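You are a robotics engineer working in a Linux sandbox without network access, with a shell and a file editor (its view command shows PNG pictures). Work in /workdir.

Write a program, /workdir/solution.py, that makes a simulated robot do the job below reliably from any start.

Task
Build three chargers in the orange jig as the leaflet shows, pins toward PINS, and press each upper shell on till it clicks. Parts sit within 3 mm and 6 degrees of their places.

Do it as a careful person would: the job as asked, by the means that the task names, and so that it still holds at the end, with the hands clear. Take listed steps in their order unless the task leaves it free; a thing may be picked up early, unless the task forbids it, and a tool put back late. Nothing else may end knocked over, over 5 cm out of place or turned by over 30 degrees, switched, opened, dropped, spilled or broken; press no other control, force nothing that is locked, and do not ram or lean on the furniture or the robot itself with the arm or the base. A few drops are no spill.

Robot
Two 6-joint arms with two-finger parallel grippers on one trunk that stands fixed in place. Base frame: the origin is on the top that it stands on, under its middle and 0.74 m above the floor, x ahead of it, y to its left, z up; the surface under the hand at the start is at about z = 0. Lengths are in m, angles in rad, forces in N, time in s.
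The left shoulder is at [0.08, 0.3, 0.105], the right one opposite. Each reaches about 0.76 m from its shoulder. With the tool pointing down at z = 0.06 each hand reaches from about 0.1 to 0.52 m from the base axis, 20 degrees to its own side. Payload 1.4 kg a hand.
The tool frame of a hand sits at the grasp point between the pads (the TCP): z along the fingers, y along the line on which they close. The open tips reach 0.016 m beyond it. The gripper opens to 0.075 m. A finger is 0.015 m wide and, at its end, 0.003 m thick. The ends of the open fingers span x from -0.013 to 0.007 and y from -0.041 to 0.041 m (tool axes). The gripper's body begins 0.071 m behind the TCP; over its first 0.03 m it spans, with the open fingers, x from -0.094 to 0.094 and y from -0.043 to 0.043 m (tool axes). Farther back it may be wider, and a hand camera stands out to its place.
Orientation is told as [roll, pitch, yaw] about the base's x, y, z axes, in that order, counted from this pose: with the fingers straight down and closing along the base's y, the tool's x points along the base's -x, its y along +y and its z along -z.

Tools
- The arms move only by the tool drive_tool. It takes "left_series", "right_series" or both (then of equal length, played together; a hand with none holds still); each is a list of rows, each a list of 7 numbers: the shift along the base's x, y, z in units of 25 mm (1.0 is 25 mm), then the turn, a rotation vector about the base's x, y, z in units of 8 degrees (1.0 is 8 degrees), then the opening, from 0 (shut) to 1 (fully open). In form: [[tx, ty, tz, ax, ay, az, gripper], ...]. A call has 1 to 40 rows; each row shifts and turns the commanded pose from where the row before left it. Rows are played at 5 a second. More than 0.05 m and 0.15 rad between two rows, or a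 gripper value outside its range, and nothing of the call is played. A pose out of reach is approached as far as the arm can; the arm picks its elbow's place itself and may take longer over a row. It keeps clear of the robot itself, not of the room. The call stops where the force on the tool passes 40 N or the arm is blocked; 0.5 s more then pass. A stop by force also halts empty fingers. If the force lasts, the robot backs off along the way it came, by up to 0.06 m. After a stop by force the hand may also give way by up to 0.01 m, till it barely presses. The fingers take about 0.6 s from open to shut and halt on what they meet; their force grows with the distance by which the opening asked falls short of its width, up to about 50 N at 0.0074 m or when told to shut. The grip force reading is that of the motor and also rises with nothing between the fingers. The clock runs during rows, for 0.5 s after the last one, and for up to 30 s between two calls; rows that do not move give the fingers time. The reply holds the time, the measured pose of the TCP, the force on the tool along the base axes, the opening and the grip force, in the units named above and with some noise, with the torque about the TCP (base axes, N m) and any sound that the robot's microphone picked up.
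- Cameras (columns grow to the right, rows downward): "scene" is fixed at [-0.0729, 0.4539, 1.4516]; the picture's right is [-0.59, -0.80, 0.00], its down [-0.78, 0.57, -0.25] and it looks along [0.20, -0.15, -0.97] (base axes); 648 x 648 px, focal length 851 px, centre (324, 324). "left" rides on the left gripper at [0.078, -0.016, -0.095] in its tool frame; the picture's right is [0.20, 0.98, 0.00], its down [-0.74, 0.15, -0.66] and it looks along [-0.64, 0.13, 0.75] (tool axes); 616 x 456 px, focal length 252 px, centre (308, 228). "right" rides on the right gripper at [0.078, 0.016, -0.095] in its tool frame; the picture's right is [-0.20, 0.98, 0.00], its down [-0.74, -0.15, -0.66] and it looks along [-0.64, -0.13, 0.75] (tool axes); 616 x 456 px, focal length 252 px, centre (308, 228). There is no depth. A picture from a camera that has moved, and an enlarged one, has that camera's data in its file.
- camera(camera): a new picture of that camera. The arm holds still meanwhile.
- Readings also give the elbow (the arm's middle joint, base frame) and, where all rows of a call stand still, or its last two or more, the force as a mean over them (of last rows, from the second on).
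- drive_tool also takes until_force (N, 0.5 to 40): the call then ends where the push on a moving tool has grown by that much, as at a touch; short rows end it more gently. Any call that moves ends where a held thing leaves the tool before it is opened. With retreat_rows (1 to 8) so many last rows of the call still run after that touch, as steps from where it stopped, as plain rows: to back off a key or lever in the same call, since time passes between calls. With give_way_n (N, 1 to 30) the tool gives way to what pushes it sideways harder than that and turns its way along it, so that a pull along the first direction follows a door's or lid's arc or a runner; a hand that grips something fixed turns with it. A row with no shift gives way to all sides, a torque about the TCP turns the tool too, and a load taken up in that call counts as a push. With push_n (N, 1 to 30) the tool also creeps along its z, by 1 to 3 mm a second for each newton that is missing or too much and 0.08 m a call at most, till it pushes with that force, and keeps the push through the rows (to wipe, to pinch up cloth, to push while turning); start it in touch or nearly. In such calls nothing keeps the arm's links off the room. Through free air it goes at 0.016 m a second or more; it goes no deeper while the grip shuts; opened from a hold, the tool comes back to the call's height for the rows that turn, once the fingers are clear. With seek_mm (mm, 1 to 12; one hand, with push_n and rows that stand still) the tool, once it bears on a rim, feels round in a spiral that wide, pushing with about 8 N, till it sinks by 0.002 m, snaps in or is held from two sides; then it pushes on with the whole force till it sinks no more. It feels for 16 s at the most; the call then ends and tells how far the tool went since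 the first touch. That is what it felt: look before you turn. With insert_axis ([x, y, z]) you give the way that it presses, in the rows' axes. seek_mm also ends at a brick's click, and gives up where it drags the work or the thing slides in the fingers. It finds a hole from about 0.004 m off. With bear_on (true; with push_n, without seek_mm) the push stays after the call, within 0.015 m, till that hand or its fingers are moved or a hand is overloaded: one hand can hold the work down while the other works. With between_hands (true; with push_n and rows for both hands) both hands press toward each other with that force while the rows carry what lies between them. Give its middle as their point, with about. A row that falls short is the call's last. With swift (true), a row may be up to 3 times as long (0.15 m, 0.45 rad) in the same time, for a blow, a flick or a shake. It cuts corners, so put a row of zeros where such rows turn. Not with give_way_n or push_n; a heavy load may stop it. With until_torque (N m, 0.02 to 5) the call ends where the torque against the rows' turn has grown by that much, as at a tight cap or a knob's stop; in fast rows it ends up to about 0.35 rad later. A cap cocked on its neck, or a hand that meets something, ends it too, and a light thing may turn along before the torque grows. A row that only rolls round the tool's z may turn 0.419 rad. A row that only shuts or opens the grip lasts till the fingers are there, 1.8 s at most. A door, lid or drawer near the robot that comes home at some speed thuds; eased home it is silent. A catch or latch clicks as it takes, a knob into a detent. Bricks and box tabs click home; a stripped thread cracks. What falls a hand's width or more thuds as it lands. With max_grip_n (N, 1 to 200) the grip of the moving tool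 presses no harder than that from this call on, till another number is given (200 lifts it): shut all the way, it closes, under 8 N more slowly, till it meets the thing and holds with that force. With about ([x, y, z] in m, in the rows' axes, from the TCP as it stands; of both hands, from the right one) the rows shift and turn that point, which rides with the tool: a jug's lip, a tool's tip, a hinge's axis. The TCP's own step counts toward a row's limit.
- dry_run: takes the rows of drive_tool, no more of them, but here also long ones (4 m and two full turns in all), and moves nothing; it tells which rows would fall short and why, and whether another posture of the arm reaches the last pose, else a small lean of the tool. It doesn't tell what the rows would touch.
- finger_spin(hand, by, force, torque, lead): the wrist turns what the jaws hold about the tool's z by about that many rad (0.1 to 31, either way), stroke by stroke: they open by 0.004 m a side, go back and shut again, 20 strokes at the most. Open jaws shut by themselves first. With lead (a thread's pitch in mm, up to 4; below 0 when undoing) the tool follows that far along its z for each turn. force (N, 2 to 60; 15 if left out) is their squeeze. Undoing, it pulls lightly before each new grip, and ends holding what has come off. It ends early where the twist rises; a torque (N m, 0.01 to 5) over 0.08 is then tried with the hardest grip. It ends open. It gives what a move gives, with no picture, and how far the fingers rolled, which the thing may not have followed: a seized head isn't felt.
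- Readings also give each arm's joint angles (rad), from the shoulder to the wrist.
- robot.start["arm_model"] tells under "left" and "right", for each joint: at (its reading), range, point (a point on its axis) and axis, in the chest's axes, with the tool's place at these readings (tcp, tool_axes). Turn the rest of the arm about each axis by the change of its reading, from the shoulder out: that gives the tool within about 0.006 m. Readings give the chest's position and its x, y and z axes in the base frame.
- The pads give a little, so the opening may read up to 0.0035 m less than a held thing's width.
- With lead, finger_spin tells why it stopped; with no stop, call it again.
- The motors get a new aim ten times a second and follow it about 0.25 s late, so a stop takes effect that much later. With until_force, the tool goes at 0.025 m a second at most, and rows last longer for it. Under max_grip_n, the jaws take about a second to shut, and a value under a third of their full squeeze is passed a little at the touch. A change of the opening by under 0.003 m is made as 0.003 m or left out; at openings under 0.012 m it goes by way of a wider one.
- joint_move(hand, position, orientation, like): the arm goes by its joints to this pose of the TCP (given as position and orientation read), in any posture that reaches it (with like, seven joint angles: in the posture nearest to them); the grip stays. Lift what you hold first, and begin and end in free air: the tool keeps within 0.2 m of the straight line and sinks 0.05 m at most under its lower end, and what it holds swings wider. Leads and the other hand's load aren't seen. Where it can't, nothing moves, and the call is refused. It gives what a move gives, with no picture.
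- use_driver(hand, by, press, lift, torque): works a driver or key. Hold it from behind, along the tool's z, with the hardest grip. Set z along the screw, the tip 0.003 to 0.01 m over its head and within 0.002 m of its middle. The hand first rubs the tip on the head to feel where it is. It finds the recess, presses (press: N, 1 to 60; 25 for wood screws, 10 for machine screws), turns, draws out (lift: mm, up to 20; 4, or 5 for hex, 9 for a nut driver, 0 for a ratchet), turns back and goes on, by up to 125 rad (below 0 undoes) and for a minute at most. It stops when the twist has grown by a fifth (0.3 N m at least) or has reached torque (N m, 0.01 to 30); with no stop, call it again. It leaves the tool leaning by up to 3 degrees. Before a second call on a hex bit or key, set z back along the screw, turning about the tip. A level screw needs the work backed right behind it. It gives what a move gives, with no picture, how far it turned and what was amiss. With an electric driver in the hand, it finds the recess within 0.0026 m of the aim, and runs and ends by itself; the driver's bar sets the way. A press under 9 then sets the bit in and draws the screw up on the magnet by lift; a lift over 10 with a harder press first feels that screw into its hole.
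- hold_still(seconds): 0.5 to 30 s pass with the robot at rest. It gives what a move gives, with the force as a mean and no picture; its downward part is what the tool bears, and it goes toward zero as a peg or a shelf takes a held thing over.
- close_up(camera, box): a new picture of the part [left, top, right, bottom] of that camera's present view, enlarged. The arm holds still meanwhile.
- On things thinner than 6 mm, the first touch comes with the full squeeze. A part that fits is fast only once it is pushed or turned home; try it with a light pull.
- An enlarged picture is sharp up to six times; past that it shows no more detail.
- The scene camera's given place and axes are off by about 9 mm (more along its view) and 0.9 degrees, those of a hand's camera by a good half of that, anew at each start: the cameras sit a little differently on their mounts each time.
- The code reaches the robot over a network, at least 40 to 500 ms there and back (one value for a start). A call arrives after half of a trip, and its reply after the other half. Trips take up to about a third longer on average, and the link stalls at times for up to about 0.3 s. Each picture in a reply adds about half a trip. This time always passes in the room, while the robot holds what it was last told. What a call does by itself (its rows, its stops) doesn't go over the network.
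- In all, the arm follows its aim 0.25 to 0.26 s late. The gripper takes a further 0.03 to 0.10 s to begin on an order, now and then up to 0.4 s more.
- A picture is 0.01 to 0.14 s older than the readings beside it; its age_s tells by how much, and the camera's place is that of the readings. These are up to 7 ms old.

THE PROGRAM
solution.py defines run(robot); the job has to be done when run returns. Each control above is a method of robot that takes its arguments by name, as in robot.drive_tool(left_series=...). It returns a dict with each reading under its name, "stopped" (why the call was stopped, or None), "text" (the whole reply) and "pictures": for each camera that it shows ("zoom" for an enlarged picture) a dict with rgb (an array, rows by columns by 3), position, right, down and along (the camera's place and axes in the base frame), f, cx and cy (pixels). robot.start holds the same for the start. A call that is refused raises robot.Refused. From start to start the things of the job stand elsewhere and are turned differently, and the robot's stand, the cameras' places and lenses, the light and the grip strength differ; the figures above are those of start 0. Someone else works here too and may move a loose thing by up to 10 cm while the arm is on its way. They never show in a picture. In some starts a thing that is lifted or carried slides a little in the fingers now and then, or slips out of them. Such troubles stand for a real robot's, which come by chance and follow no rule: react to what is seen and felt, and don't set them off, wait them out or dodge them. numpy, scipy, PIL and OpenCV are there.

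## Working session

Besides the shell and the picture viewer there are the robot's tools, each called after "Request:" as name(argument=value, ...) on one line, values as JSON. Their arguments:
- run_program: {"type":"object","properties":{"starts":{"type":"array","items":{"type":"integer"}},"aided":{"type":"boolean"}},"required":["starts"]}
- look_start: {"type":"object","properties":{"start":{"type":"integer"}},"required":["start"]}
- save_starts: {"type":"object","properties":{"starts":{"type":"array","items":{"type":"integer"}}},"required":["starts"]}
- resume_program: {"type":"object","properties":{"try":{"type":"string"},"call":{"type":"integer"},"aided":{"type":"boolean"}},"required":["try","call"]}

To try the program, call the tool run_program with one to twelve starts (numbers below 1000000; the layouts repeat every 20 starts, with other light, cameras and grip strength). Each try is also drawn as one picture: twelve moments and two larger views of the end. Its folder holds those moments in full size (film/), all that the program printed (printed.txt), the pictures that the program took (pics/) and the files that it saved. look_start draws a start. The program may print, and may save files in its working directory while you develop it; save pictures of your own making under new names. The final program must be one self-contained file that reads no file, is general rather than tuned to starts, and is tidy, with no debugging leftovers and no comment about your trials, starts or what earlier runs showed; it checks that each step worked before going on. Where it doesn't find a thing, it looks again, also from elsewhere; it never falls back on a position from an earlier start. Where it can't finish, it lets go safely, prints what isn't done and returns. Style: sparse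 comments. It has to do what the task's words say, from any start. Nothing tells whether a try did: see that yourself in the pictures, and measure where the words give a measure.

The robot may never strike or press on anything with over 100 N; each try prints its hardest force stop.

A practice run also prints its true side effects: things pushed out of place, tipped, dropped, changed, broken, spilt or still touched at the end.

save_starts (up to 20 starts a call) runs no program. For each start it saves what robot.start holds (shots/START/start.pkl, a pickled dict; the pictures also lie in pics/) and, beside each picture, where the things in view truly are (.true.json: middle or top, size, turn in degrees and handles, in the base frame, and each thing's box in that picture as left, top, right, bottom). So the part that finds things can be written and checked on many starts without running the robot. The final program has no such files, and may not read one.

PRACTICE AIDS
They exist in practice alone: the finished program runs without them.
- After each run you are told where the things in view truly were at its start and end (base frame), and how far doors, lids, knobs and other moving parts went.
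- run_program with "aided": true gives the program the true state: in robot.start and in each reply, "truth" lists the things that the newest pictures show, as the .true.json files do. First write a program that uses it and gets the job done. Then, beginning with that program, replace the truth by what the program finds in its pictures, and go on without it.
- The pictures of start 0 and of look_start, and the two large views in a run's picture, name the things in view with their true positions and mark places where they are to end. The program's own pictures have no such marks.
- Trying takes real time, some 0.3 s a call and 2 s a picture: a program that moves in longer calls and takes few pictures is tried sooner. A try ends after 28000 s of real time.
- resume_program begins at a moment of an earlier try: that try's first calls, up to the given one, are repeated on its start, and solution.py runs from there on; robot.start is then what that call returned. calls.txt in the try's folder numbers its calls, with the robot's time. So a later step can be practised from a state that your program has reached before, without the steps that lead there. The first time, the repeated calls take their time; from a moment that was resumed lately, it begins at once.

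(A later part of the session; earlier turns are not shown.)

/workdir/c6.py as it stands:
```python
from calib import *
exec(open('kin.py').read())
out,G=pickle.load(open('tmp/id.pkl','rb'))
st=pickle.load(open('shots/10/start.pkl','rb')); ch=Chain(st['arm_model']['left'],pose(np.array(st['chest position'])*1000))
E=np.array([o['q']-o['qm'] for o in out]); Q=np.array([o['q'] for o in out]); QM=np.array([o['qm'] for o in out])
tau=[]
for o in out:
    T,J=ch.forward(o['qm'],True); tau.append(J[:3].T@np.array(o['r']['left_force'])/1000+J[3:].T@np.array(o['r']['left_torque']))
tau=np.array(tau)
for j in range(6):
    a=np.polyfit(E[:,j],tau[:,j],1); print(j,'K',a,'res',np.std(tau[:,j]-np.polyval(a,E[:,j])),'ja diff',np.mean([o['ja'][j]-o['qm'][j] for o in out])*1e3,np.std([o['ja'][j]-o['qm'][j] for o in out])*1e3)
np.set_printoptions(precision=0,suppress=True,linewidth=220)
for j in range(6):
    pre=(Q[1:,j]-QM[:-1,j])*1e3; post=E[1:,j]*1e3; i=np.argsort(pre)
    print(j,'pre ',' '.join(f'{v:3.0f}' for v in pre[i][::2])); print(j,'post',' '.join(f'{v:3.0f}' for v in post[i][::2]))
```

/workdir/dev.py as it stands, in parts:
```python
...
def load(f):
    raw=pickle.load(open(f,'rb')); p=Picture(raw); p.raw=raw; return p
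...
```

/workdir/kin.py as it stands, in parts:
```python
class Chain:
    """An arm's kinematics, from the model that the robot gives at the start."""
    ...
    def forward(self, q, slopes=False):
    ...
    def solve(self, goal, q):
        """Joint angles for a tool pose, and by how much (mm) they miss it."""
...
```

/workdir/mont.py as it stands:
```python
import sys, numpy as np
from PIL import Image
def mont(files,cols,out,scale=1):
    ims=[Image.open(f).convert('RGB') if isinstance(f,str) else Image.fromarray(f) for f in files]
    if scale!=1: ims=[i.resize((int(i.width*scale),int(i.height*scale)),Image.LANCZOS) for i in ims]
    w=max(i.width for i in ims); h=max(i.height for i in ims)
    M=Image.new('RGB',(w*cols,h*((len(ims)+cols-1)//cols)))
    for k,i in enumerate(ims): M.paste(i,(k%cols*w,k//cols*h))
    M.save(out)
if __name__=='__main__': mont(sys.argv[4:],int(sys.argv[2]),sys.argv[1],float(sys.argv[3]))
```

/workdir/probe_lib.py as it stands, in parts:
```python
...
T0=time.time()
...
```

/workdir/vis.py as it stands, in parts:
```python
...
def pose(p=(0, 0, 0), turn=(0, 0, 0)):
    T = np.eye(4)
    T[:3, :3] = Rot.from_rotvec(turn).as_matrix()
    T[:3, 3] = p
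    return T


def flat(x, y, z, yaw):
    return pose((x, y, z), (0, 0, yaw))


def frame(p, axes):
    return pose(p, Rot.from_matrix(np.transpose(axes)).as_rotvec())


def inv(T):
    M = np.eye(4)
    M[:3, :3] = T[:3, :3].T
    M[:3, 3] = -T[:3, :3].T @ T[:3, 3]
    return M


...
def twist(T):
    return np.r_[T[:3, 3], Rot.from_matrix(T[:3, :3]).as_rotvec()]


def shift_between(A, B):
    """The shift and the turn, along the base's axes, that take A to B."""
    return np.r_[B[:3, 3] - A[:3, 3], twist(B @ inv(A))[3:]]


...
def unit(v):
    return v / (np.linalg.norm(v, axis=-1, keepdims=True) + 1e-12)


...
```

```bash
cd /workdir && python c6.py; python - <<'E'
import pickle,numpy as np
np.set_printoptions(precision=1,suppress=True,linewidth=200)
out,G=pickle.load(open('/workdir/tmp/id.pkl','rb'))
for o in out[:26]: print((o['q']-out[0]['q'])*1e3,(o['qm']-out[0]['qm'])*1e3,(o['q']-o['qm'])*1e3,o['r']['left_force'])
print(out[3]['r']['text'])
E
```

```text
0 K [-20.872  -0.033] res 0.2136330590878776 ja diff -0.21676383603746788 0.753321334222585
1 K [ 1.6   -0.012] res 0.3732961705374247 ja diff -0.7336509372496003 0.9251470364321888
2 K [-70.027   0.101] res 0.7231224273932425 ja diff 0.8514006040344566 1.3197234367322483
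3 K [-3.046  0.028] res 0.5934031566520683 ja diff -0.5840882778769749 1.018959560995637
4 K [-5.678  0.026] res 0.11513651228326978 ja diff -0.18137282928181822 0.8748170616546603
5 K [-7.38  -0.015] res 0.09279880804709212 ja diff -0.46067198775664664 0.8115980018527383
0 pre  -18  -9  -8  -8  -7  -6  -5  -5  -5  -5  -5  -4  -4  -3  -2  -2  -2  -2  -1  -1  -0  -0   0   0   1   1   2   2   2   2   2   3   3   3   3   3   4   4   4   5   5   6   6   7   8   8   9  13
0 post  -2  -4  -4  -1  -7  -5  -3  -3  -3  -3  -2  -3   0  -4  -3  -2  -1  -0   0  -1  -0  -1  -3   0  -1   0   1   0   2   1   3   0   3  -0   3   2   3   2   4   2   2   6   4   4   5   2   4   2
1 pre  -24 -21 -17 -14 -14 -12  -9  -8  -7  -6  -5  -5  -5  -4  -3  -3  -2  -1  -1  -1  -0   0   1   1   2   2   3   3   3   3   4   5   5   5   5   6   6   7   7   8   8   9   9  10  11  12  13  17
1 post -15 -18  -8 -12 -11 -10  -9  -8  -7  -5  -3  -6  -5  -4  -5  -2  -2  -3  -1  -1  -0  -1   1   3   1   2   3   4   4   4   5   6   6   2   4   7   4   7   8   6   7   8   8   5  11  10   7  11
2 pre  -22 -14 -13 -12 -10 -10  -9  -8  -7  -6  -5  -5  -4  -4  -3  -2  -2  -1  -1  -1   0   1   1   1   1   2   2   2   3   3   4   4   4   5   5   5   6   7   7   8  10  10  11  14  15  15  17  21
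2 post -10  -3 -11 -10  -2   1  -5  -8  -6  -4  -3  -3   1  -3  -5  -6  -1  -2   0   3   4  -2   3   0   1  -0   2   1   5   4   1   4   6   4   4   4   7   8   1   2   7  10  10  10  12   9  12   3
3 pre  -27 -22 -20 -20 -18 -17 -15 -15 -13 -12 -11  -8  -7  -7  -6  -5  -5  -5  -5  -3  -2  -2  -0  -0   0   1   2   2   3   4   4   5   5   6   7   7   8   8  10  11  12  12  14  16  19  20  24  34
3 post  -2   1  -4  -9  -2  -6  -6  -5  -0  -2  -5 -11  -0   0  -4  -3  -6  -4  -1  -2  -4  -1  -3  -1  -5   2  -0   1   2   1   1   4   3   4   2  -1   8  -0   4   7  -1   6   2  -4   5  -0   2   0
4 pre  -25 -23 -21 -19 -18 -15 -13 -11 -11 -10  -8  -8  -8  -7  -7  -6  -6  -5  -5  -4  -2  -2  -1  -0   0   1   1   3   4   5   5   5   7   7   8   9   9  11  11  12  13  13  14  16  17  26  28  32
4 post  -8  -6  -8  -5  -7  -6  -9 -11  -4  -6  -4  -6  -1  -7  -5  -1  -6  -7  -4  -1  -1  -1  -0   0  -0  -0   2   4   3   3   5   3   7   6   6   7  10  11   7  12   4   8   8   4   8   9   9   6
5 pre  -32 -24 -19 -15 -14 -14 -12 -11 -10 -10  -9  -9  -8  -8  -7  -7  -6  -5  -5  -4  -4  -3  -2  -1  -0   1   1   1   2   3   4   5   6   7   7   7  10  10  10  11  12  12  13  14  14  15  18  23
5 post  -7  -5  -5  -2  -4 -10  -6  -4  -1  -6  -5  -4  -8  -6  -5  -4  -6  -3  -3  -4   0  -3   1  -2  -0   2  -2   3   1   1  -1  -1   4   7  -1   2   0   7   5   2   8   9   9   2   6   6   4   4
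[0. 0. 0. 0. 0. 0.] [0. 0. 0. 0. 0. 0.] [  5.8 -15.    4.8  -4.    0.4   9.9] [2.6, -2.9, -0.4]
[ 2.  3. -3.  5.  5.  5.] [ 0.8 -1.6  2.2 -1.4  0.6  6.8] [  7.  -10.4  -0.4   2.4   4.8   8.1] [1.0, -0.3, -0.2]
[ 4.  6. -6. 10. 10. 10.] [ 6.7 -2.2  2.2  0.3  6.2 10.8] [ 3.1 -6.8 -3.4  5.7  4.2  9.1] [2.5, -0.9, 0.3]
[ 6.  9. -9. 15. 15. 15.] [ 7.9 -1.7  1.5  2.4 11.2 19. ] [ 4.  -4.3 -5.8  8.6  4.2  5.9] [1.2, -0.9, -0.9]
[  8.  12. -12.  20.  20.  20.] [10.2 -2.  -2.3 14.3 13.5 28.3] [ 3.6 -0.9 -5.   1.7  6.9  1.6] [-0.7, 1.3, -0.1]
[ 10.  15. -15.  25.  25.  25.] [ 9.9 -2.  -2.3 14.3 13.5 27.9] [ 6.   2.  -7.9  6.7 11.9  7. ] [-1.6, 0.8, 0.5]
[ 12.  18. -18.  30.  30.  30.] [ 16.3   0.9 -15.2  27.5  22.7  30.6] [ 1.5  2.1  1.9 -1.5  7.7  9.3] [-2.3, 2.5, -1.0]
[ 14.  21. -21.  35.  35.  35.] [ 16.2   0.4 -14.7  26.3  23.9  38.5] [ 3.6  5.7 -1.5  4.7 11.5  6.4] [0.2, 0.9, -0.2]
[ 12.  18. -18.  30.  30.  30.] [ 16.4   0.1 -14.3  26.1  23.9  38.7] [ 1.5  3.   1.  -0.1  6.5  1.2] [-0.4, -0.1, 0.9]
[ 10.  15. -15.  25.  25.  25.] [ 14.5   1.6 -17.   27.2  23.9  36.8] [ 1.4 -1.6  6.7 -6.2  1.5 -1.9] [-0.7, 0.0, 0.3]
[  8.  12. -12.  20.  20.  20.] [ 14.3   2.1 -13.9  15.7  21.7  29.6] [-0.5 -5.1  6.6  0.3 -1.3  0.3] [1.3, -0.9, 0.3]
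[ 6.  9. -9. 15. 15. 15.] [ 12.2   0.4 -11.5  13.2  18.1  28.4] [-0.3 -6.3  7.3 -2.2 -2.7 -3.5] [0.2, -2.2, 0.3]
[ 4.  6. -6. 10. 10. 10.] [ 12.2   0.4 -11.6  13.2  18.1  28.4] [-2.3 -9.4 10.3 -7.2 -7.7 -8.5] [1.5, -1.7, 0.2]
[ 2.  3. -3.  5.  5.  5.] [10.8 -1.3 -2.8  2.8 11.7 19.9] [ -2.9 -10.6   4.5  -1.8  -6.3  -5. ] [3.7, -3.0, 1.0]
[ 0. -0.  0.  0.  0.  0.] [ 8.9 -3.6  2.3 -4.1  5.9 11. ] [ -3.1 -11.4   2.4   0.1  -5.5  -1.1] [3.6, -3.1, 0.4]
[-2. -3.  3. -5. -5. -5.] [ 6.7 -6.   3.4 -5.3  0.1 10.7] [ -2.8 -12.    4.3  -3.7  -4.7  -5.8] [2.8, -4.3, -0.3]
[ -4.  -6.   6. -10. -10. -10.] [  6.4 -13.2   9.3 -13.6  -3.4   3.5] [-4.6 -7.8  1.4 -0.4 -6.2 -3.6] [-1.5, 2.4, -1.2]
[ -6.  -9.   9. -15. -15. -15.] [  6.6 -12.9   8.2 -15.6  -3.5   3.7] [ -6.8 -11.1   5.6  -3.4 -11.   -8.8] [2.5, -2.6, 0.7]
[ -4.  -6.   6. -10. -10. -10.] [  6.8 -13.2   8.6 -15.7  -3.5   3.9] [-5.  -7.8  2.1  1.7 -6.  -4. ] [3.5, -2.8, 0.2]
[-2. -3.  3. -5. -5. -5.] [  6.3 -11.8   8.  -10.9  -3.2   3.3] [-2.4 -6.1 -0.3  1.9 -1.4  1.6] [0.9, -1.0, 0.0]
[ 0. -0.  0.  0.  0.  0.] [  6.  -12.9  10.2 -10.5  -3.1   5.1] [-0.2 -2.1 -5.4  6.5  3.5  4.8] [-0.9, 0.2, -0.8]
[ 2.  3. -3.  5.  5.  5.] [  7.5 -13.5  11.4  -6.4  -0.7   9.6] [ 0.3  1.5 -9.6  7.4  6.1  5.3] [-1.6, 1.0, -0.3]
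[ 4.  6. -6. 10. 10. 10.] [  8.5 -12.8   8.5  -0.1   3.8  14.5] [ 1.4  3.8 -9.7  6.1  6.6  5.4] [-1.6, 1.9, -0.6]
[ 6.  9. -9. 15. 15. 15.] [  9.1 -11.8   6.6   4.3   4.6  20.1] [  2.8   5.9 -10.8   6.7  10.8   4.8] [-2.3, 2.8, -1.2]
[  8.  12. -12.  20.  20.  20.] [ 12.9 -10.9  -0.4  11.2  16.   23.1] [ 0.9  7.9 -6.9  4.9  4.4  6.8] [-0.8, 2.1, 0.1]
[ 10.  15. -15.  25.  25.  25.] [12.7 -6.5 -4.  16.8 15.5 26.8] [ 3.2  6.5 -6.3  4.2  9.9  8.1] [-2.5, 2.7, -1.5]
time_s: 34.5
left_position: [0.3098, 0.0412, 0.0661]
left_orientation: [0.019, 0.005, 0.007]
left_force: [1.2, -0.9, -0.9]
left_torque: [-0.02, -0.01, -0.02]
left_width: 0.075
left_gripper_force: 0.2
left_joint angles: [0.726, 0.494, 0.0, 1.443, 1.222, 1.581, 0.733]
left_elbow: [0.168, 0.2038, 0.3379]
right_position: [0.199, -0.5004, 0.1191]
right_orientation: [-0.002, 0.002, -1.197]
right_force: [-0.4, 2.0, -0.5]
right_torque: [0.02, -0.01, 0.01]
right_width: 0.01
right_gripper_force: 0.0
right_joint angles: [-0.998, 0.059, 0.0, 1.789, 1.297, 1.573, 0.199]
right_elbow: [0.0793, -0.3302, 0.3691]
left joints allow a turn about the tool's z of: [2.967, -1.222]
chest position: [-0.0, 0.0002, 0.1049]
chest axes: [[1.0, 0.0, 0.0], [0.0, 1.0, 0.0], [0.0, 0.0, 1.0]]
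```

```bash
cd /workdir && cat > p9.py <<'E'

import pickle,time
from PIL import Image
FLIP=pose(turn=(0,np.pi,0))
def tool(p,yaw,lean=0): return flat(*p,yaw)@pose(turn=(0,-lean,0))@FLIP
class A:
    def __init__(s,robot,h):
        s.robot,s.h=robot,h; st=robot.start; s.ch=Chain(st['arm_model'][h],frame(np.array(st['chest position'])*1000,st['chest axes'])); s.q=s.ch.rest; s.take(st); s.aim=s.read; s.qa=s.q; s.g=1
    def take(s,r):
        s.r=r; s.read=pose(np.array(r[s.h+'_position'])*1000,Rot.from_euler('xyz',r[s.h+'_orientation']).as_rotvec())@FLIP
        s.q=s.ch.solve(s.read,np.array(r[s.h+'_joint angles'])[s.ch.JOINTS])[0]
    def play(s,qs):
        rows=[]
        for q in qs:
            T=s.ch.forward(q); d=shift_between(s.aim,T); rows.append([*map(float,d[:3]/25),*map(float,np.degrees(d[3:])/8),s.g]); s.aim=T
        s.qa=q; s.take(s.robot.drive_tool(**{s.h+'_series':rows}))
    def go(s,T):
        q,m=s.ch.solve(T,s.q); d=shift_between(s.aim,T); n=int(max(np.abs(q-s.qa).max()/.06,np.linalg.norm(d[:3])/25))+2
        s.play([s.qa+(q-s.qa)*t for t in np.linspace(0,1,min(n,38))[1:]]+[q]); return m
    def pic(s,name):
        p=dict(s.robot.camera(camera=s.h)['pictures'][s.h]); p['reading']={k:v for k,v in s.r.items() if k not in('pictures','text')}; p['hand']=s.h
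        pickle.dump(p,open(name+'.pkl','wb')); Image.fromarray(p['rgb']).save(name+'.png')
def run(robot):
    t0=time.time(); L,R=A(robot,'left'),A(robot,'right'); rng=np.random.default_rng(1)
    pickle.dump(robot.start,open('start.pkl','wb'))
    def at(a,az,r,z,lean): b=a.ch.points[0]; return tool((b[0]+r*np.cos(az),b[1]+r*np.sin(az),z),az,lean)
    for a in (L,R): a.go(pose((0,0,60))@a.aim)
    for a,azs in ((R,(.7,0)),(L,(.75,.1,-.55))):
        for az in azs: a.go(at(a,az,290,170,-.3)); a.pic(f'v_{a.h}_{az}')
        if a is R: a.go(at(a,-.3,250,170,0))
    L.go(tool((300,150,75),0)); data=[]; b=np.array([0,-.002,0,0,0,0])
    F=np.array([5,11,10,7,9,8])*1e-3
    for i in range(150):
        j=[0,1,2,3,4,2,3,1,2,3][i%10]; q0=L.q.copy(); 
        if i==0: home=q0.copy()
        d=1 if q0[j]<home[j] else -1
        e=d*F[j]*rng.uniform(.4,2.6); mode=i//10%3
        q=q0+b; q[j]+=e; qa=L.qa.copy()
        if mode==0: L.play([q])
        elif mode==1: L.play([qa+(q-qa)*t for t in (.25,.5,.75,1)])
        else: L.play([q,q0+b])
        data.append(dict(j=j,e=e,mode=mode,q0=q0,qa=qa,cmd=q,q=L.q.copy(),f=L.r['left_force'],T=L.read))
    pickle.dump(data,open('data.pkl','wb')); print(time.strftime('%X',time.gmtime(t0)),time.time()-t0)
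E
cat vis.py kin.py p9.py > solution.py
```

```text
(no output)
```

Request:
run_program(starts=[25,46,68])

```text
start 25: the program ran to its end; ended at 233 s after 164 calls; force stops 0; side effects: none; picture: runs/009_start25/film.png
truly, at the start (base frame, m): lower shell middle [0.248, 0.189, 0.009], turned -96.0 degrees; charger board middle [0.365, 0.177, 0.013], turned -96.0 degrees; pin block middle [0.312, -0.296, 0.014], turned -86.0 degrees; port block middle [0.436, 0.17, 0.014], turned -96.0 degrees; heat shield middle [0.377, -0.291, 0.013], turned -86.0 degrees; lower shell middle [0.255, 0.264, 0.009], turned -96.0 degrees; charger board middle [0.373, 0.253, 0.013], turned -96.0 degrees; pin block middle [0.318, -0.372, 0.014], turned -86.0 degrees; port block middle [0.443, 0.246, 0.014], turned -96.0 degrees; heat shield middle [0.383, -0.367, 0.013], turned -86.0 degrees; lower shell middle [0.263, 0.34, 0.009], turned -96.0 degrees; charger board middle [0.38, 0.328, 0.013], turned -96.0 degrees; pin block middle [0.324, -0.448, 0.014], turned -86.0 degrees; port block middle [0.451, 0.321, 0.014], turned -96.0 degrees; heat shield middle [0.389, -0.443, 0.013], turned -86.0 degrees; upper shell middle [0.208, -0.304, 0.013], turned -86.0 degrees
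truly, at the end (base frame, m): lower shell middle [0.248, 0.189, 0.009], turned -96.0 degrees; charger board middle [0.365, 0.177, 0.013], turned -96.0 degrees; pin block middle [0.312, -0.296, 0.014], turned -86.0 degrees; port block middle [0.436, 0.17, 0.014], turned -96.0 degrees; heat shield middle [0.377, -0.291, 0.013], turned -86.0 degrees; lower shell middle [0.255, 0.264, 0.009], turned -96.0 degrees; charger board middle [0.373, 0.253, 0.013], turned -96.0 degrees; pin block middle [0.318, -0.372, 0.014], turned -86.0 degrees; port block middle [0.443, 0.246, 0.014], turned -96.0 degrees; heat shield middle [0.383, -0.367, 0.013], turned -86.0 degrees; lower shell middle [0.263, 0.34, 0.009], turned -96.0 degrees; charger board middle [0.38, 0.328, 0.013], turned -96.0 degrees; pin block middle [0.324, -0.448, 0.014], turned -86.0 degrees; port block middle [0.451, 0.321, 0.014], turned -96.0 degrees; heat shield middle [0.389, -0.443, 0.013], turned -86.0 degrees; upper shell middle [0.208, -0.304, 0.013], turned -86.0 degrees
21:30:27 198.25387597084045

start 46: the program ran to its end; ended at 186 s after 164 calls; force stops 0; side effects: none; picture: runs/009_start46/film.png
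truly, at the start (base frame, m): lower shell middle [0.231, 0.453, 0.009], turned -95.0 degrees; charger board middle [0.349, 0.443, 0.013], turned -95.0 degrees; pin block middle [0.308, 0.055, 0.014], turned -105.0 degrees; port block middle [0.419, 0.437, 0.014], turned -95.0 degrees; heat shield middle [0.371, 0.038, 0.013], turned -105.0 degrees; lower shell middle [0.238, 0.529, 0.009], turned -95.0 degrees; charger board middle [0.355, 0.519, 0.013], turned -95.0 degrees; pin block middle [0.288, -0.018, 0.014], turned -105.0 degrees; port block middle [0.426, 0.513, 0.014], turned -95.0 degrees; heat shield middle [0.351, -0.035, 0.013], turned -105.0 degrees; lower shell middle [0.244, 0.604, 0.009], turned -95.0 degrees; charger board middle [0.362, 0.595, 0.013], turned -95.0 degrees; pin block middle [0.268, -0.091, 0.014], turned -105.0 degrees; port block middle [0.432, 0.589, 0.014], turned -95.0 degrees; heat shield middle [0.331, -0.108, 0.013], turned -105.0 degrees; upper shell middle [0.207, 0.083, 0.013], turned -105.0 degrees
truly, at the end (base frame, m): lower shell middle [0.231, 0.453, 0.009], turned -95.0 degrees; charger board middle [0.349, 0.443, 0.013], turned -95.0 degrees; pin block middle [0.308, 0.055, 0.014], turned -105.0 degrees; port block middle [0.419, 0.437, 0.014], turned -95.0 degrees; heat shield middle [0.371, 0.038, 0.013], turned -105.0 degrees; lower shell middle [0.238, 0.529, 0.009], turned -95.0 degrees; charger board middle [0.355, 0.519, 0.013], turned -95.0 degrees; pin block middle [0.288, -0.018, 0.014], turned -105.0 degrees; port block middle [0.426, 0.513, 0.014], turned -95.0 degrees; heat shield middle [0.351, -0.035, 0.013], turned -105.0 degrees; lower shell middle [0.244, 0.604, 0.009], turned -95.0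 degrees; charger board middle [0.362, 0.595, 0.013], turned -95.0 degrees; pin block middle [0.268, -0.091, 0.014], turned -105.0 degrees; port block middle [0.432, 0.589, 0.014], turned -95.0 degrees; heat shield middle [0.331, -0.108, 0.013], turned -105.0 degrees; upper shell middle [0.207, 0.083, 0.013], turned -105.0 degrees
21:30:27 162.1486041545868

start 68: the program ran to its end; ended at 215 s after 164 calls; force stops 0; side effects: none; picture: runs/009_start68/film.png
truly, at the start (base frame, m): lower shell middle [0.222, 0.354, 0.009], turned -98.0 degrees; charger board middle [0.338, 0.338, 0.013], turned -98.0 degrees; pin block middle [0.29, -0.038, 0.014], turned -87.0 degrees; port block middle [0.408, 0.329, 0.014], turned -98.0 degrees; heat shield middle [0.355, -0.034, 0.013], turned -87.0 degrees; lower shell middle [0.232, 0.43, 0.009], turned -98.0 degrees; charger board middle [0.349, 0.414, 0.013], turned -98.0 degrees; pin block middle [0.294, -0.114, 0.014], turned -87.0 degrees; port block middle [0.419, 0.404, 0.014], turned -98.0 degrees; heat shield middle [0.36, -0.11, 0.013], turned -87.0 degrees; lower shell middle [0.242, 0.505, 0.009], turned -98.0 degrees; charger board middle [0.359, 0.489, 0.013], turned -98.0 degrees; pin block middle [0.299, -0.19, 0.014], turned -87.0 degrees; port block middle [0.429, 0.48, 0.014], turned -98.0 degrees; heat shield middle [0.364, -0.186, 0.013], turned -87.0 degrees; upper shell middle [0.186, -0.044, 0.013], turned -87.0 degrees
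truly, at the end (base frame, m): lower shell middle [0.222, 0.354, 0.009], turned -98.0 degrees; charger board middle [0.338, 0.338, 0.013], turned -98.0 degrees; pin block middle [0.29, -0.038, 0.014], turned -87.0 degrees; port block middle [0.408, 0.329, 0.014], turned -98.0 degrees; heat shield middle [0.355, -0.034, 0.013], turned -87.0 degrees; lower shell middle [0.232, 0.43, 0.009], turned -98.0 degrees; charger board middle [0.349, 0.414, 0.013], turned -98.0 degrees; pin block middle [0.294, -0.114, 0.014], turned -87.0 degrees; port block middle [0.419, 0.404, 0.014], turned -98.0 degrees; heat shield middle [0.36, -0.11, 0.013], turned -87.0 degrees; lower shell middle [0.242, 0.505, 0.009], turned -98.0 degrees; charger board middle [0.359, 0.489, 0.013], turned -98.0 degrees; pin block middle [0.299, -0.19, 0.014], turned -87.0 degrees; port block middle [0.429, 0.48, 0.014], turned -98.0 degrees; heat shield middle [0.364, -0.186, 0.013], turned -87.0 degrees; upper shell middle [0.186, -0.044, 0.013], turned -87.0 degrees
21:30:27 182.9028606414795
```

```bash
cd /workdir && python - <<'E'
import pickle,numpy as np
for s in (25,46,68):
    D=pickle.load(open(f'runs/009_start{s}/data.pkl','rb')); print('start',s)
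    for j in range(5):
        for m in (0,1,2):
            d=sorted([(x['e']*1e3,(x['q']-x['q0'])[j]*1e3) for x in D if x['j']==j and x['mode']==m])
            print(' j',j+1,'m',m,' '.join(f'{a:.0f}>{b:.1f}' for a,b in d))
    o=np.array([np.where(np.arange(6)==x['j'],np.nan,x['q']-x['q0']) for x in D])*1e3; print(' others',np.nanstd(o,0).round(1),np.nanmax(abs(o),0).round(1))
E
python mont.py tmp/a.png 3 1 runs/009_start25/v_*.png runs/009_start46/v_left_0.1.png runs/009_start46/v_left_0.75.png runs/009_start46/v_right_0.7.png runs/009_start68/v_left_0.1.png
```

```text
start 25
 j 1 m 0 -10>-5.0 -8>-3.8 -8>-5.0 -8>-3.8 5>2.0
 j 1 m 1 -9>-6.1 -9>-4.2 -5>-2.1 -4>-2.4 10>6.1
 j 1 m 2 -10>-0.1 -5>0.9 -3>0.4 9>2.5 10>1.6
 j 2 m 0 -27>-16.8 -25>-10.3 -20>-9.2 -5>-1.2 7>0.2 9>0.8 9>3.6 14>0.3 17>9.6 20>7.8
 j 2 m 1 -27>-14.4 -25>-8.5 9>1.3 14>1.9 15>2.9 16>3.9 17>4.6 18>2.3 23>14.3 27>17.2
 j 2 m 2 -25>-5.6 -23>-5.3 -23>-4.3 -16>-1.0 6>-1.0 8>-0.6 10>-1.3 11>0.7 11>2.3 15>0.6
 j 3 m 0 -24>-23.1 -18>-12.4 -13>-9.5 -13>-2.8 -13>0.2 -12>-5.8 -12>-11.6 -10>-4.1 7>1.6 10>2.2 14>8.9 16>10.1 18>8.1 20>15.6 22>20.5
 j 3 m 1 -26>-17.0 -25>-21.1 -24>-17.7 -22>-15.4 -12>-6.4 -11>-8.9 -8>-8.4 -7>-1.2 -5>0.4 14>9.0 15>11.0 17>6.1 19>11.9 21>13.8 23>17.0
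 j 3 m 2 -12>-1.1 -9>-3.0 -5>-1.1 6>0.0 7>-0.1 8>0.2 8>1.4 10>3.4 15>0.5 16>9.6 19>6.5 20>3.4 21>10.8 21>-1.7 23>5.1
 j 4 m 0 -17>-6.7 -16>-13.6 -15>-14.4 -14>-6.0 -8>-1.9 3>-0.9 3>1.3 3>1.7 4>2.7 4>-0.1 4>2.5 6>3.6 8>3.2 14>10.2 18>8.9
 j 4 m 1 -15>-8.4 -15>-5.2 -15>-3.8 -13>-4.5 -13>-11.2 -12>-7.3 -11>-6.7 -9>-2.2 -7>-3.3 -7>-5.2 -7>-5.5 -5>-7.1 11>8.5 11>7.9 16>9.4
 j 4 m 2 -18>-4.9 -18>-2.3 -16>-5.7 -16>-3.3 -15>-2.8 -10>-0.7 -10>-2.2 -7>-3.4 -6>-4.9 -5>-2.4 -5>0.0 8>-1.5 9>6.0 11>2.6 15>2.2
 j 5 m 0 -20>-13.9 -16>-13.9 -12>-6.8 -9>-5.4 10>5.3
 j 5 m 1 -19>-13.0 -10>-6.7 15>10.3 20>14.8 20>10.7
 j 5 m 2 -20>-3.6 -17>-2.2 -7>-0.9 14>4.4 23>7.1
 others [1.6 1.2 1.2 2.2 1.1 1.1] [4.2 5.8 3.1 6.9 3.4 3.2]
start 46
 j 1 m 0 -10>-4.2 -8>-3.7 -8>-2.0 -8>-5.1 -5>-3.0
 j 1 m 1 -9>-5.4 -9>-4.9 -5>-0.3 -4>-1.0 10>9.4
 j 1 m 2 -10>1.9 -10>-0.6 -9>-0.7 -5>-0.1 -3>4.2
 j 2 m 0 -27>-16.0 -25>-15.8 -20>-7.9 -17>-0.2 -9>-1.7 -7>-1.9 5>0.7 9>6.0 14>-0.5 20>13.0
 j 2 m 1 -27>-14.0 -27>-8.0 -25>-14.5 -16>-3.1 9>5.6 14>6.9 15>5.8 17>13.8 18>11.8 23>15.3
 j 2 m 2 -25>-4.1 -23>-2.2 -23>0.3 -16>-0.9 -15>-0.4 -11>-0.3 -11>0.8 -8>0.6 -6>0.1 10>5.7
 j 3 m 0 -16>-5.7 7>0.8 10>2.0 10>1.5 12>-0.4 12>1.1 13>2.4 13>0.2 13>9.1 14>2.3 18>5.2 18>3.4 20>1.9 22>7.9 24>15.9
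 j 3 m 1 -14>-17.2 5>0.3 7>-0.9 8>1.5 11>4.8 12>-2.8 15>6.4 17>7.1 19>3.7 21>3.7 22>2.6 23>15.9 24>6.9 25>8.6 26>9.8
 j 3 m 2 5>0.4 6>-2.6 7>-0.3 8>-0.1 8>-0.7 9>-5.3 10>1.3 12>1.3 15>-2.4 16>-12.9 19>-2.0 20>2.7 21>0.6 21>-4.6 23>4.6
 j 4 m 0 -18>-8.1 -17>-7.9 -16>-8.8 -15>-4.7 -14>-2.5 -14>-6.0 -8>-1.8 -8>-0.8 -6>-0.5 -4>1.1 -4>6.0 -4>0.7 -3>1.7 -3>1.5 3>0.3
 j 4 m 1 -16>-4.9 -15>-5.7 -15>-4.1 -13>-7.8 -13>-1.1 -12>-0.1 -11>-3.4 -11>-6.9 -11>0.7 -9>-0.0 -7>-1.3 -7>0.9 -7>0.6 -5>1.4 15>11.1
 j 4 m 2 -18>-3.1 -18>-0.4 -16>-1.0 -16>3.7 -15>1.9 -15>2.7 -11>-1.2 -10>5.4 -10>1.3 -9>6.0 -8>1.6 -7>3.5 -6>2.2 -5>5.5 -5>3.0
 j 5 m 0 -16>-12.1 -10>-5.0 9>4.4 12>5.2 20>11.3
 j 5 m 1 -15>-11.6 10>4.1 19>7.5 20>7.9 20>6.8
 j 5 m 2 -17>-4.6 -14>-3.6 -7>-4.4 20>0.9 23>3.1
 others [1.7 1.1 2.4 2.3 0.9 1.2] [ 7.1  3.7 10.2  9.2  2.3  4.1]
start 68
 j 1 m 0 -8>-5.3 5>2.9 8>3.9 8>5.1 10>3.7
 j 1 m 1 4>1.4 5>1.9 9>5.5 9>6.2 10>3.9
 j 1 m 2 3>0.6 5>0.8 9>-0.7 10>0.9 10>-1.2
 j 2 m 0 -25>-11.8 -20>-8.1 -20>-8.1 -14>-9.2 -9>0.2 -5>-0.6 7>1.5 9>-0.0 17>4.3 27>9.6
 j 2 m 1 -17>-15.8 -9>-1.3 14>3.1 15>4.0 16>5.5 18>2.0 23>4.5 25>12.8 27>13.1 27>10.9
 j 2 m 2 -23>-2.5 -16>-5.0 -15>0.1 -10>-1.8 -8>-0.9 -6>0.7 11>-1.3 11>1.4 23>5.5 25>3.3
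 j 3 m 0 -24>-12.3 -20>-11.0 -18>-14.9 -18>-9.2 -16>-3.9 -14>-0.9 -13>-1.8 -13>-12.1 -10>-2.5 -10>-0.6 -7>0.1 12>17.0 12>9.4 13>5.3 22>16.3
 j 3 m 1 -25>-14.0 -24>-18.7 -23>-18.6 -22>-13.0 -19>-9.1 -17>-9.6 -14>-4.4 -11>-6.8 -8>1.3 -7>-2.2 5>7.2 12>8.1 15>13.0 21>19.2 26>21.3
 j 3 m 2 -23>0.8 -21>-7.6 -20>-3.1 -19>-1.6 -16>-0.7 -15>-0.7 -12>-1.2 -10>-6.9 -9>0.6 -8>1.7 -8>0.7 -7>0.2 -6>-2.1 -5>-1.5 21>5.7
 j 4 m 0 -18>-13.5 -16>-14.4 -14>-7.8 -14>-15.1 -8>-6.0 -6>-1.4 -4>-3.3 -3>0.8 3>3.5 3>0.4 4>-0.3 4>0.1 8>0.3 15>9.4 17>9.6
 j 4 m 1 -13>-4.6 -13>-2.2 -11>-2.2 -11>-2.3 -7>-2.7 5>-1.5 7>2.4 7>5.5 9>4.0 11>1.0 12>9.4 15>5.4 15>5.9 15>9.8 16>7.6
 j 4 m 2 -16>-4.4 -16>1.6 -15>3.1 -10>-0.5 -10>-3.0 -9>-0.1 -8>-0.5 -6>1.5 5>-0.8 5>1.8 7>-4.3 11>0.1 15>4.5 18>2.7 18>1.2
 j 5 m 0 -10>-7.5 9>3.1 12>3.6 16>7.6 20>14.4
 j 5 m 1 -20>-13.9 -19>-11.1 -15>-11.0 10>5.4 20>6.2
 j 5 m 2 -17>-2.5 7>1.3 14>3.5 20>2.6 23>7.1
 others [1.5 1.2 1.7 2.2 1.  1.2] [4.  4.  6.9 7.2 2.5 5.3]
```

View /workdir/tmp/a.png

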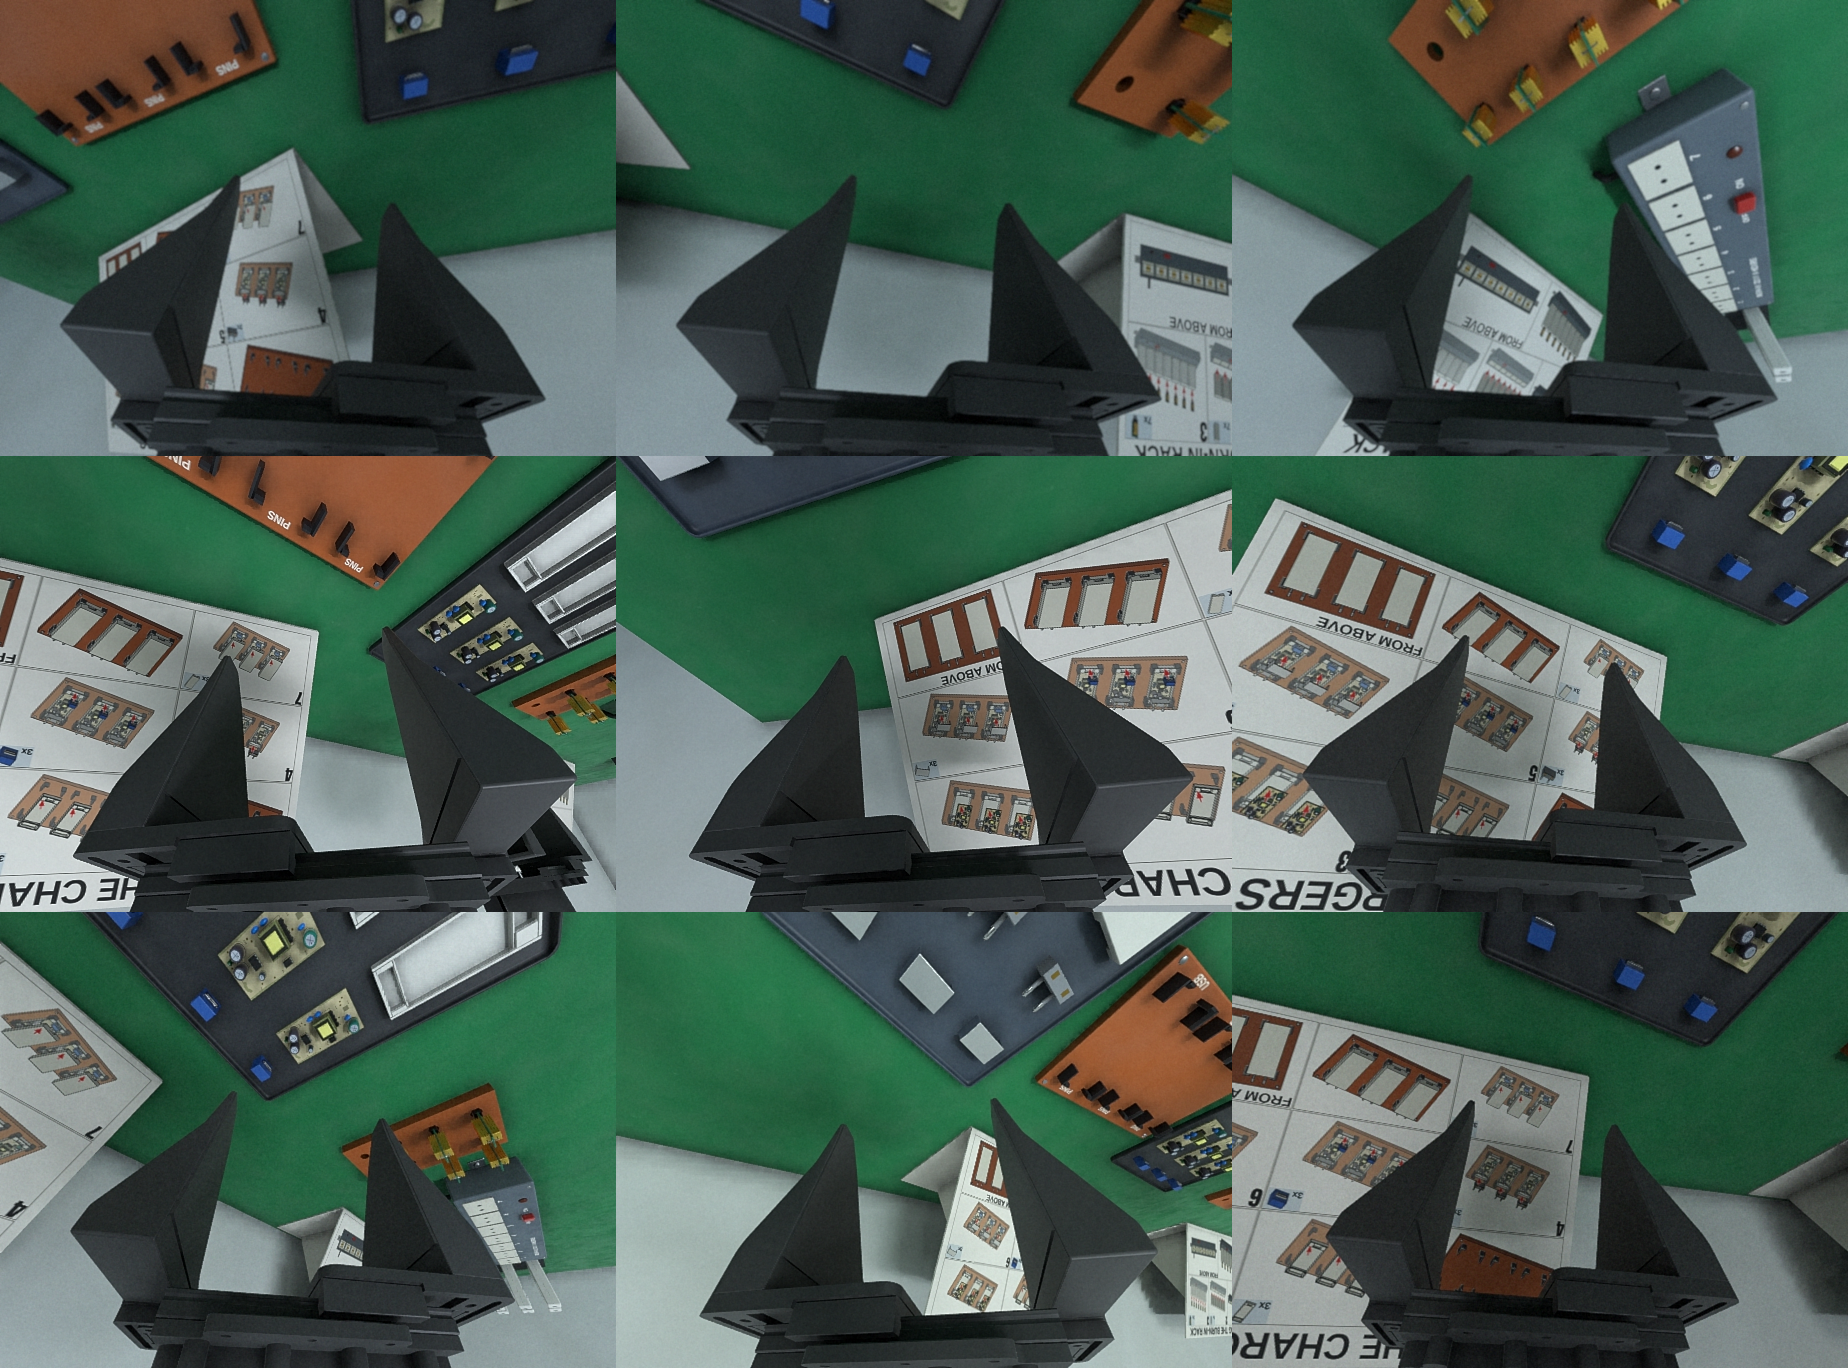

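```bash
cd /workdir && python - <<'E'
from calib import *
exec(open('kin.py').read())
np.set_printoptions(precision=2,suppress=True,linewidth=200)
for s in (25,46,68):
    D=pickle.load(open(f'runs/009_start{s}/data.pkl','rb')); st=pickle.load(open(f'runs/009_start{s}/start.pkl','rb'))
    ch=Chain(st['arm_model']['left'],pose(np.array(st['chest position'])*1000))
    T,J=ch.forward(D[0]['q'],True); d=T[:3,3]-ch.points[0]; az=np.arctan2(d[1],d[0]); Rz=flat(0,0,0,-az)[:3,:3]; J3=Rz@J[:3]
    if s==25: print(J3)
    for j in range(5):
        r=[]
        for a,x in zip(D,D[1:]):
            if x['j']!=j: continue
            dp=Rz@(x['T'][:3,3]-a['T'][:3,3]); u=unit(J3[:,j]); r.append(dp-u*(u@dp))
        print(s,'j',j+1,'off-axis motion sd',np.std(r,0),'max',np.abs(r).max(0))
    import glob
    for h in ('left','right'):
      M=[]
      for f in glob.glob(f'runs/009_start{s}/v_{h}*.pkl'):
        p=load(f); r=p.raw['reading']; T=pose(np.array(r[h+'_position'])*1000,Rot.from_euler('xyz',r[h+'_orientation']).as_rotvec())@pose(turn=(0,np.pi,0)); M.append(inv(T)@p.told)
      print(h,[twist(inv(M[0])@m)*[1,1,1,1e3,1e3,1e3] for m in M[1:]])
print(p.raw['position'],p.raw['right'],p.raw.keys(), M[0])
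E
```

```text
[[  -0.    -29.82 -287.28 -239.21  -12.21   22.9 ]
 [-281.86   -2.15  -20.72  -17.25  165.9   -37.58]
 [   0.   -261.13 -205.51   42.04  -20.28   -0.22]]
25 j 1 off-axis motion sd [0.29 0.   0.2 ] max [0.66 0.   0.4 ]
25 j 2 off-axis motion sd [0.54 0.4  0.06] max [1.29 1.   0.15]
25 j 3 off-axis motion sd [0.22 0.38 0.31] max [0.48 1.03 0.67]
25 j 4 off-axis motion sd [0.05 0.37 0.25] max [0.13 1.24 0.66]
25 j 5 off-axis motion sd [0.41 0.02 0.21] max [1.14 0.06 0.53]
left [array([ 0.5 ,  0.43, -0.07, -1.52, -1.39,  0.05]), array([ 0.44, -0.66, -0.99,  0.41, -0.75,  1.56])]
right [array([-0.18,  0.05,  0.29, -1.35, -1.35,  0.8 ])]
46 j 1 off-axis motion sd [0.31 0.   0.29] max [1.27 0.   0.9 ]
46 j 2 off-axis motion sd [0.44 0.5  0.05] max [1.01 1.65 0.11]
46 j 3 off-axis motion sd [0.23 0.5  0.34] max [0.67 2.03 1.15]
46 j 4 off-axis motion sd [0.11 0.47 0.48] max [0.37 1.67 1.65]
46 j 5 off-axis motion sd [0.64 0.08 0.38] max [1.42 0.18 1.12]
left [array([ 0.52,  0.71,  0.48,  0.78,  0.76, -1.29]), array([ 0.06, -0.66, -0.89, -0.69,  0.66,  0.88])]
right [array([-0.32,  0.27,  0.15,  2.2 , -1.04, -1.53])]
68 j 1 off-axis motion sd [0.34 0.   0.18] max [1.25 0.   0.5 ]
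68 j 2 off-axis motion sd [0.43 0.36 0.05] max [1.12 0.95 0.13]
68 j 3 off-axis motion sd [0.22 0.37 0.31] max [0.48 0.84 0.76]
68 j 4 off-axis motion sd [0.06 0.32 0.29] max [0.21 0.8  1.15]
68 j 5 off-axis motion sd [0.44 0.03 0.24] max [1.36 0.08 0.48]
left [array([ 1.3 , -0.51,  1.13,  3.12,  0.53, -0.82]), array([-0.29, -0.95, -0.55, -0.63, -1.28, -1.01])]
right [array([-0.4 ,  0.07, -0.27,  0.97,  0.01,  1.6 ])]
[ 0.37 -0.28  0.25] [0.19 0.98 0.04] dict_keys(['position', 'right', 'down', 'along', 'f', 'cx', 'cy', 'age_s', 'rgb', 'reading', 'hand']) [[ -0.2   -0.74  -0.64  77.67]
 [  0.98  -0.15  -0.13  16.14]
 [ -0.    -0.66   0.75 -95.21]
 [  0.     0.     0.     1.  ]]
```

```bash
cd /workdir && python - <<'E'
from calib import *
np.set_printoptions(precision=2,suppress=True,linewidth=200)
def rd(p,h):
    r=p.raw['reading']; return pose(np.array(r[h+'_position'])*1000,Rot.from_euler('xyz',r[h+'_orientation']).as_rotvec())@pose(turn=(0,np.pi,0))
k=[1,1,1,1e3,1e3,1e3]
for h in ('left','right'):
  M=None
  for i in range(4):
    a,b=[load(f'runs/008_start10/f{h}_{i}_{z}.pkl') for z in('full','z')]
    if M is None: M=inv(rd(a,h))@a.told; T0=a.told
    print(h,shift_between(a.told,b.told)*k,shift_between(rd(a,h)@M,a.told)*k,shift_between(T0,a.told)*k)
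print(list(a.raw['position']),list(a.raw['right']))
for i in range(4):
    a,b=[load(f'runs/006_start9/lopin_{i}_{z}.pkl') for z in('full','z')]; print(shift_between(a.told,b.told)*k)
E
```

```text
left [0. 0. 0. 0. 0. 0.] [ 0.  0.  0.  0.  0. -0.] [0. 0. 0. 0. 0. 0.]
left [ 0.   -0.1   0.    0.01 -0.03  0.  ] [ 0.14  0.06 -0.16  0.83  0.22  0.3 ] [ 0.5  -1.   -0.3   9.83  0.18  4.3 ]
left [0.   0.   0.   0.03 0.04 0.03] [ 0.13 -0.04 -0.11  0.94  0.51  0.11] [ 0.6  -1.1  -0.4   9.93 -1.52  4.11]
left [ 0.    0.    0.    0.06  0.04 -0.  ] [ 0.53  0.15  0.   -0.59  0.42  0.17] [ 1.1  -1.   -0.5  10.39 -2.63  4.19]
right [ 0.    0.    0.   -0.03 -0.04 -0.04] [-0.  0.  0.  0.  0.  0.] [0. 0. 0. 0. 0. 0.]
right [0. 0. 0. 0. 0. 0.] [-0.13  0.02  0.16  0.24 -0.27  0.22] [ 0.1  -0.1  -0.1  -1.63 -1.    0.22]
right [ 0.    0.    0.   -0.03 -0.   -0.  ] [0.28 0.13 0.31 0.62 1.04 0.51] [ 0.5  -0.7  -0.1   4.11 -5.11  0.49]
right [ 0.    0.    0.   -0.03  0.    0.01] [0.28 0.13 0.31 0.37 1.01 0.8 ] [ 0.6  -0.7  -0.1   3.86 -5.14  0.77]
[np.float64(0.186), np.float64(-0.422), np.float64(0.2146)] [np.float64(0.9857), np.float64(0.1684), np.float64(-0.0046)]
[ 0.    0.    0.    0.04 -0.04 -0.04]
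[ 0.    0.    0.   -0.   -0.03  0.04]
[ 0.   -0.1   0.   -0.03  0.07 -0.1 ]
[-0.1   0.    0.    0.03  0.03 -0.07]
```

```bash
cd /workdir && cat c_lo.py; python mont.py tmp/a.png 3 1 runs/007_start10/{lopin_0_z,lopin_1_z,lopin_2_full,bo_0_z,own_1_full,jg_1_full}.png runs/006_start9/{lousb_0_z,lousb_1_z,lousb_2_full}.png
```

```text
from calib import *
W=(215,215,210)
def make(p):
    L,Wd,H=p['L'],p['W'],p['H']; b=0.3
    return Shape([Solid(box((-L,L),(-Wd,Wd),(0,H)),W,bevel=b)])
par=dict(L=55.5,W=23,H=10); S=make(par); views=[]
for f in ['005_start9/lower_0','005_start9/lower_1','005_start9/lower_2','006_start9/lousb_0','006_start9/lousb_1','006_start9/lousb_2','007_start10/lopin_0','007_start10/lopin_1','007_start10/lopin_2']:
    p=load(f'runs/{f}_full.pkl'); T0=inv(p.told)@(flat(247,296,4,np.radians(-12)) if 'start9' in f else flat(225,288,4,np.radians(-5)))
    three=Shape([Solid(s.pts+[0,76*i,0],W,bevel=.3) for s in S.solids for i in range(3)])
    T,s=coarse(p,three,T0,zs=(.94,1,1.06)); T,sh=fit1(p,three,T); print(f,sh,twist(inv(T0)@T))
    views+=[(p,T),(load(f'runs/{f}_z.pkl'),T)]
def make3(p): return Shape([Solid(s.pts+[0,76*i,0],W,bevel=.3) for s in make(p).solids for i in range(3)])
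par,views=fitdims(views,make3,par,['L','W','H'],reaches=(6,4,3,2))
pickle.dump((par,views),open('tmp/lo.pkl','wb'))
mont([rectify(*views[i],xr,(-27,27),10,s=16,grid=2) for i,xr in [(9,(-58,-30)),(11,(-58,-30)),(15,(30,58)),(17,(30,58))]],4,'tmp/a.png')
```

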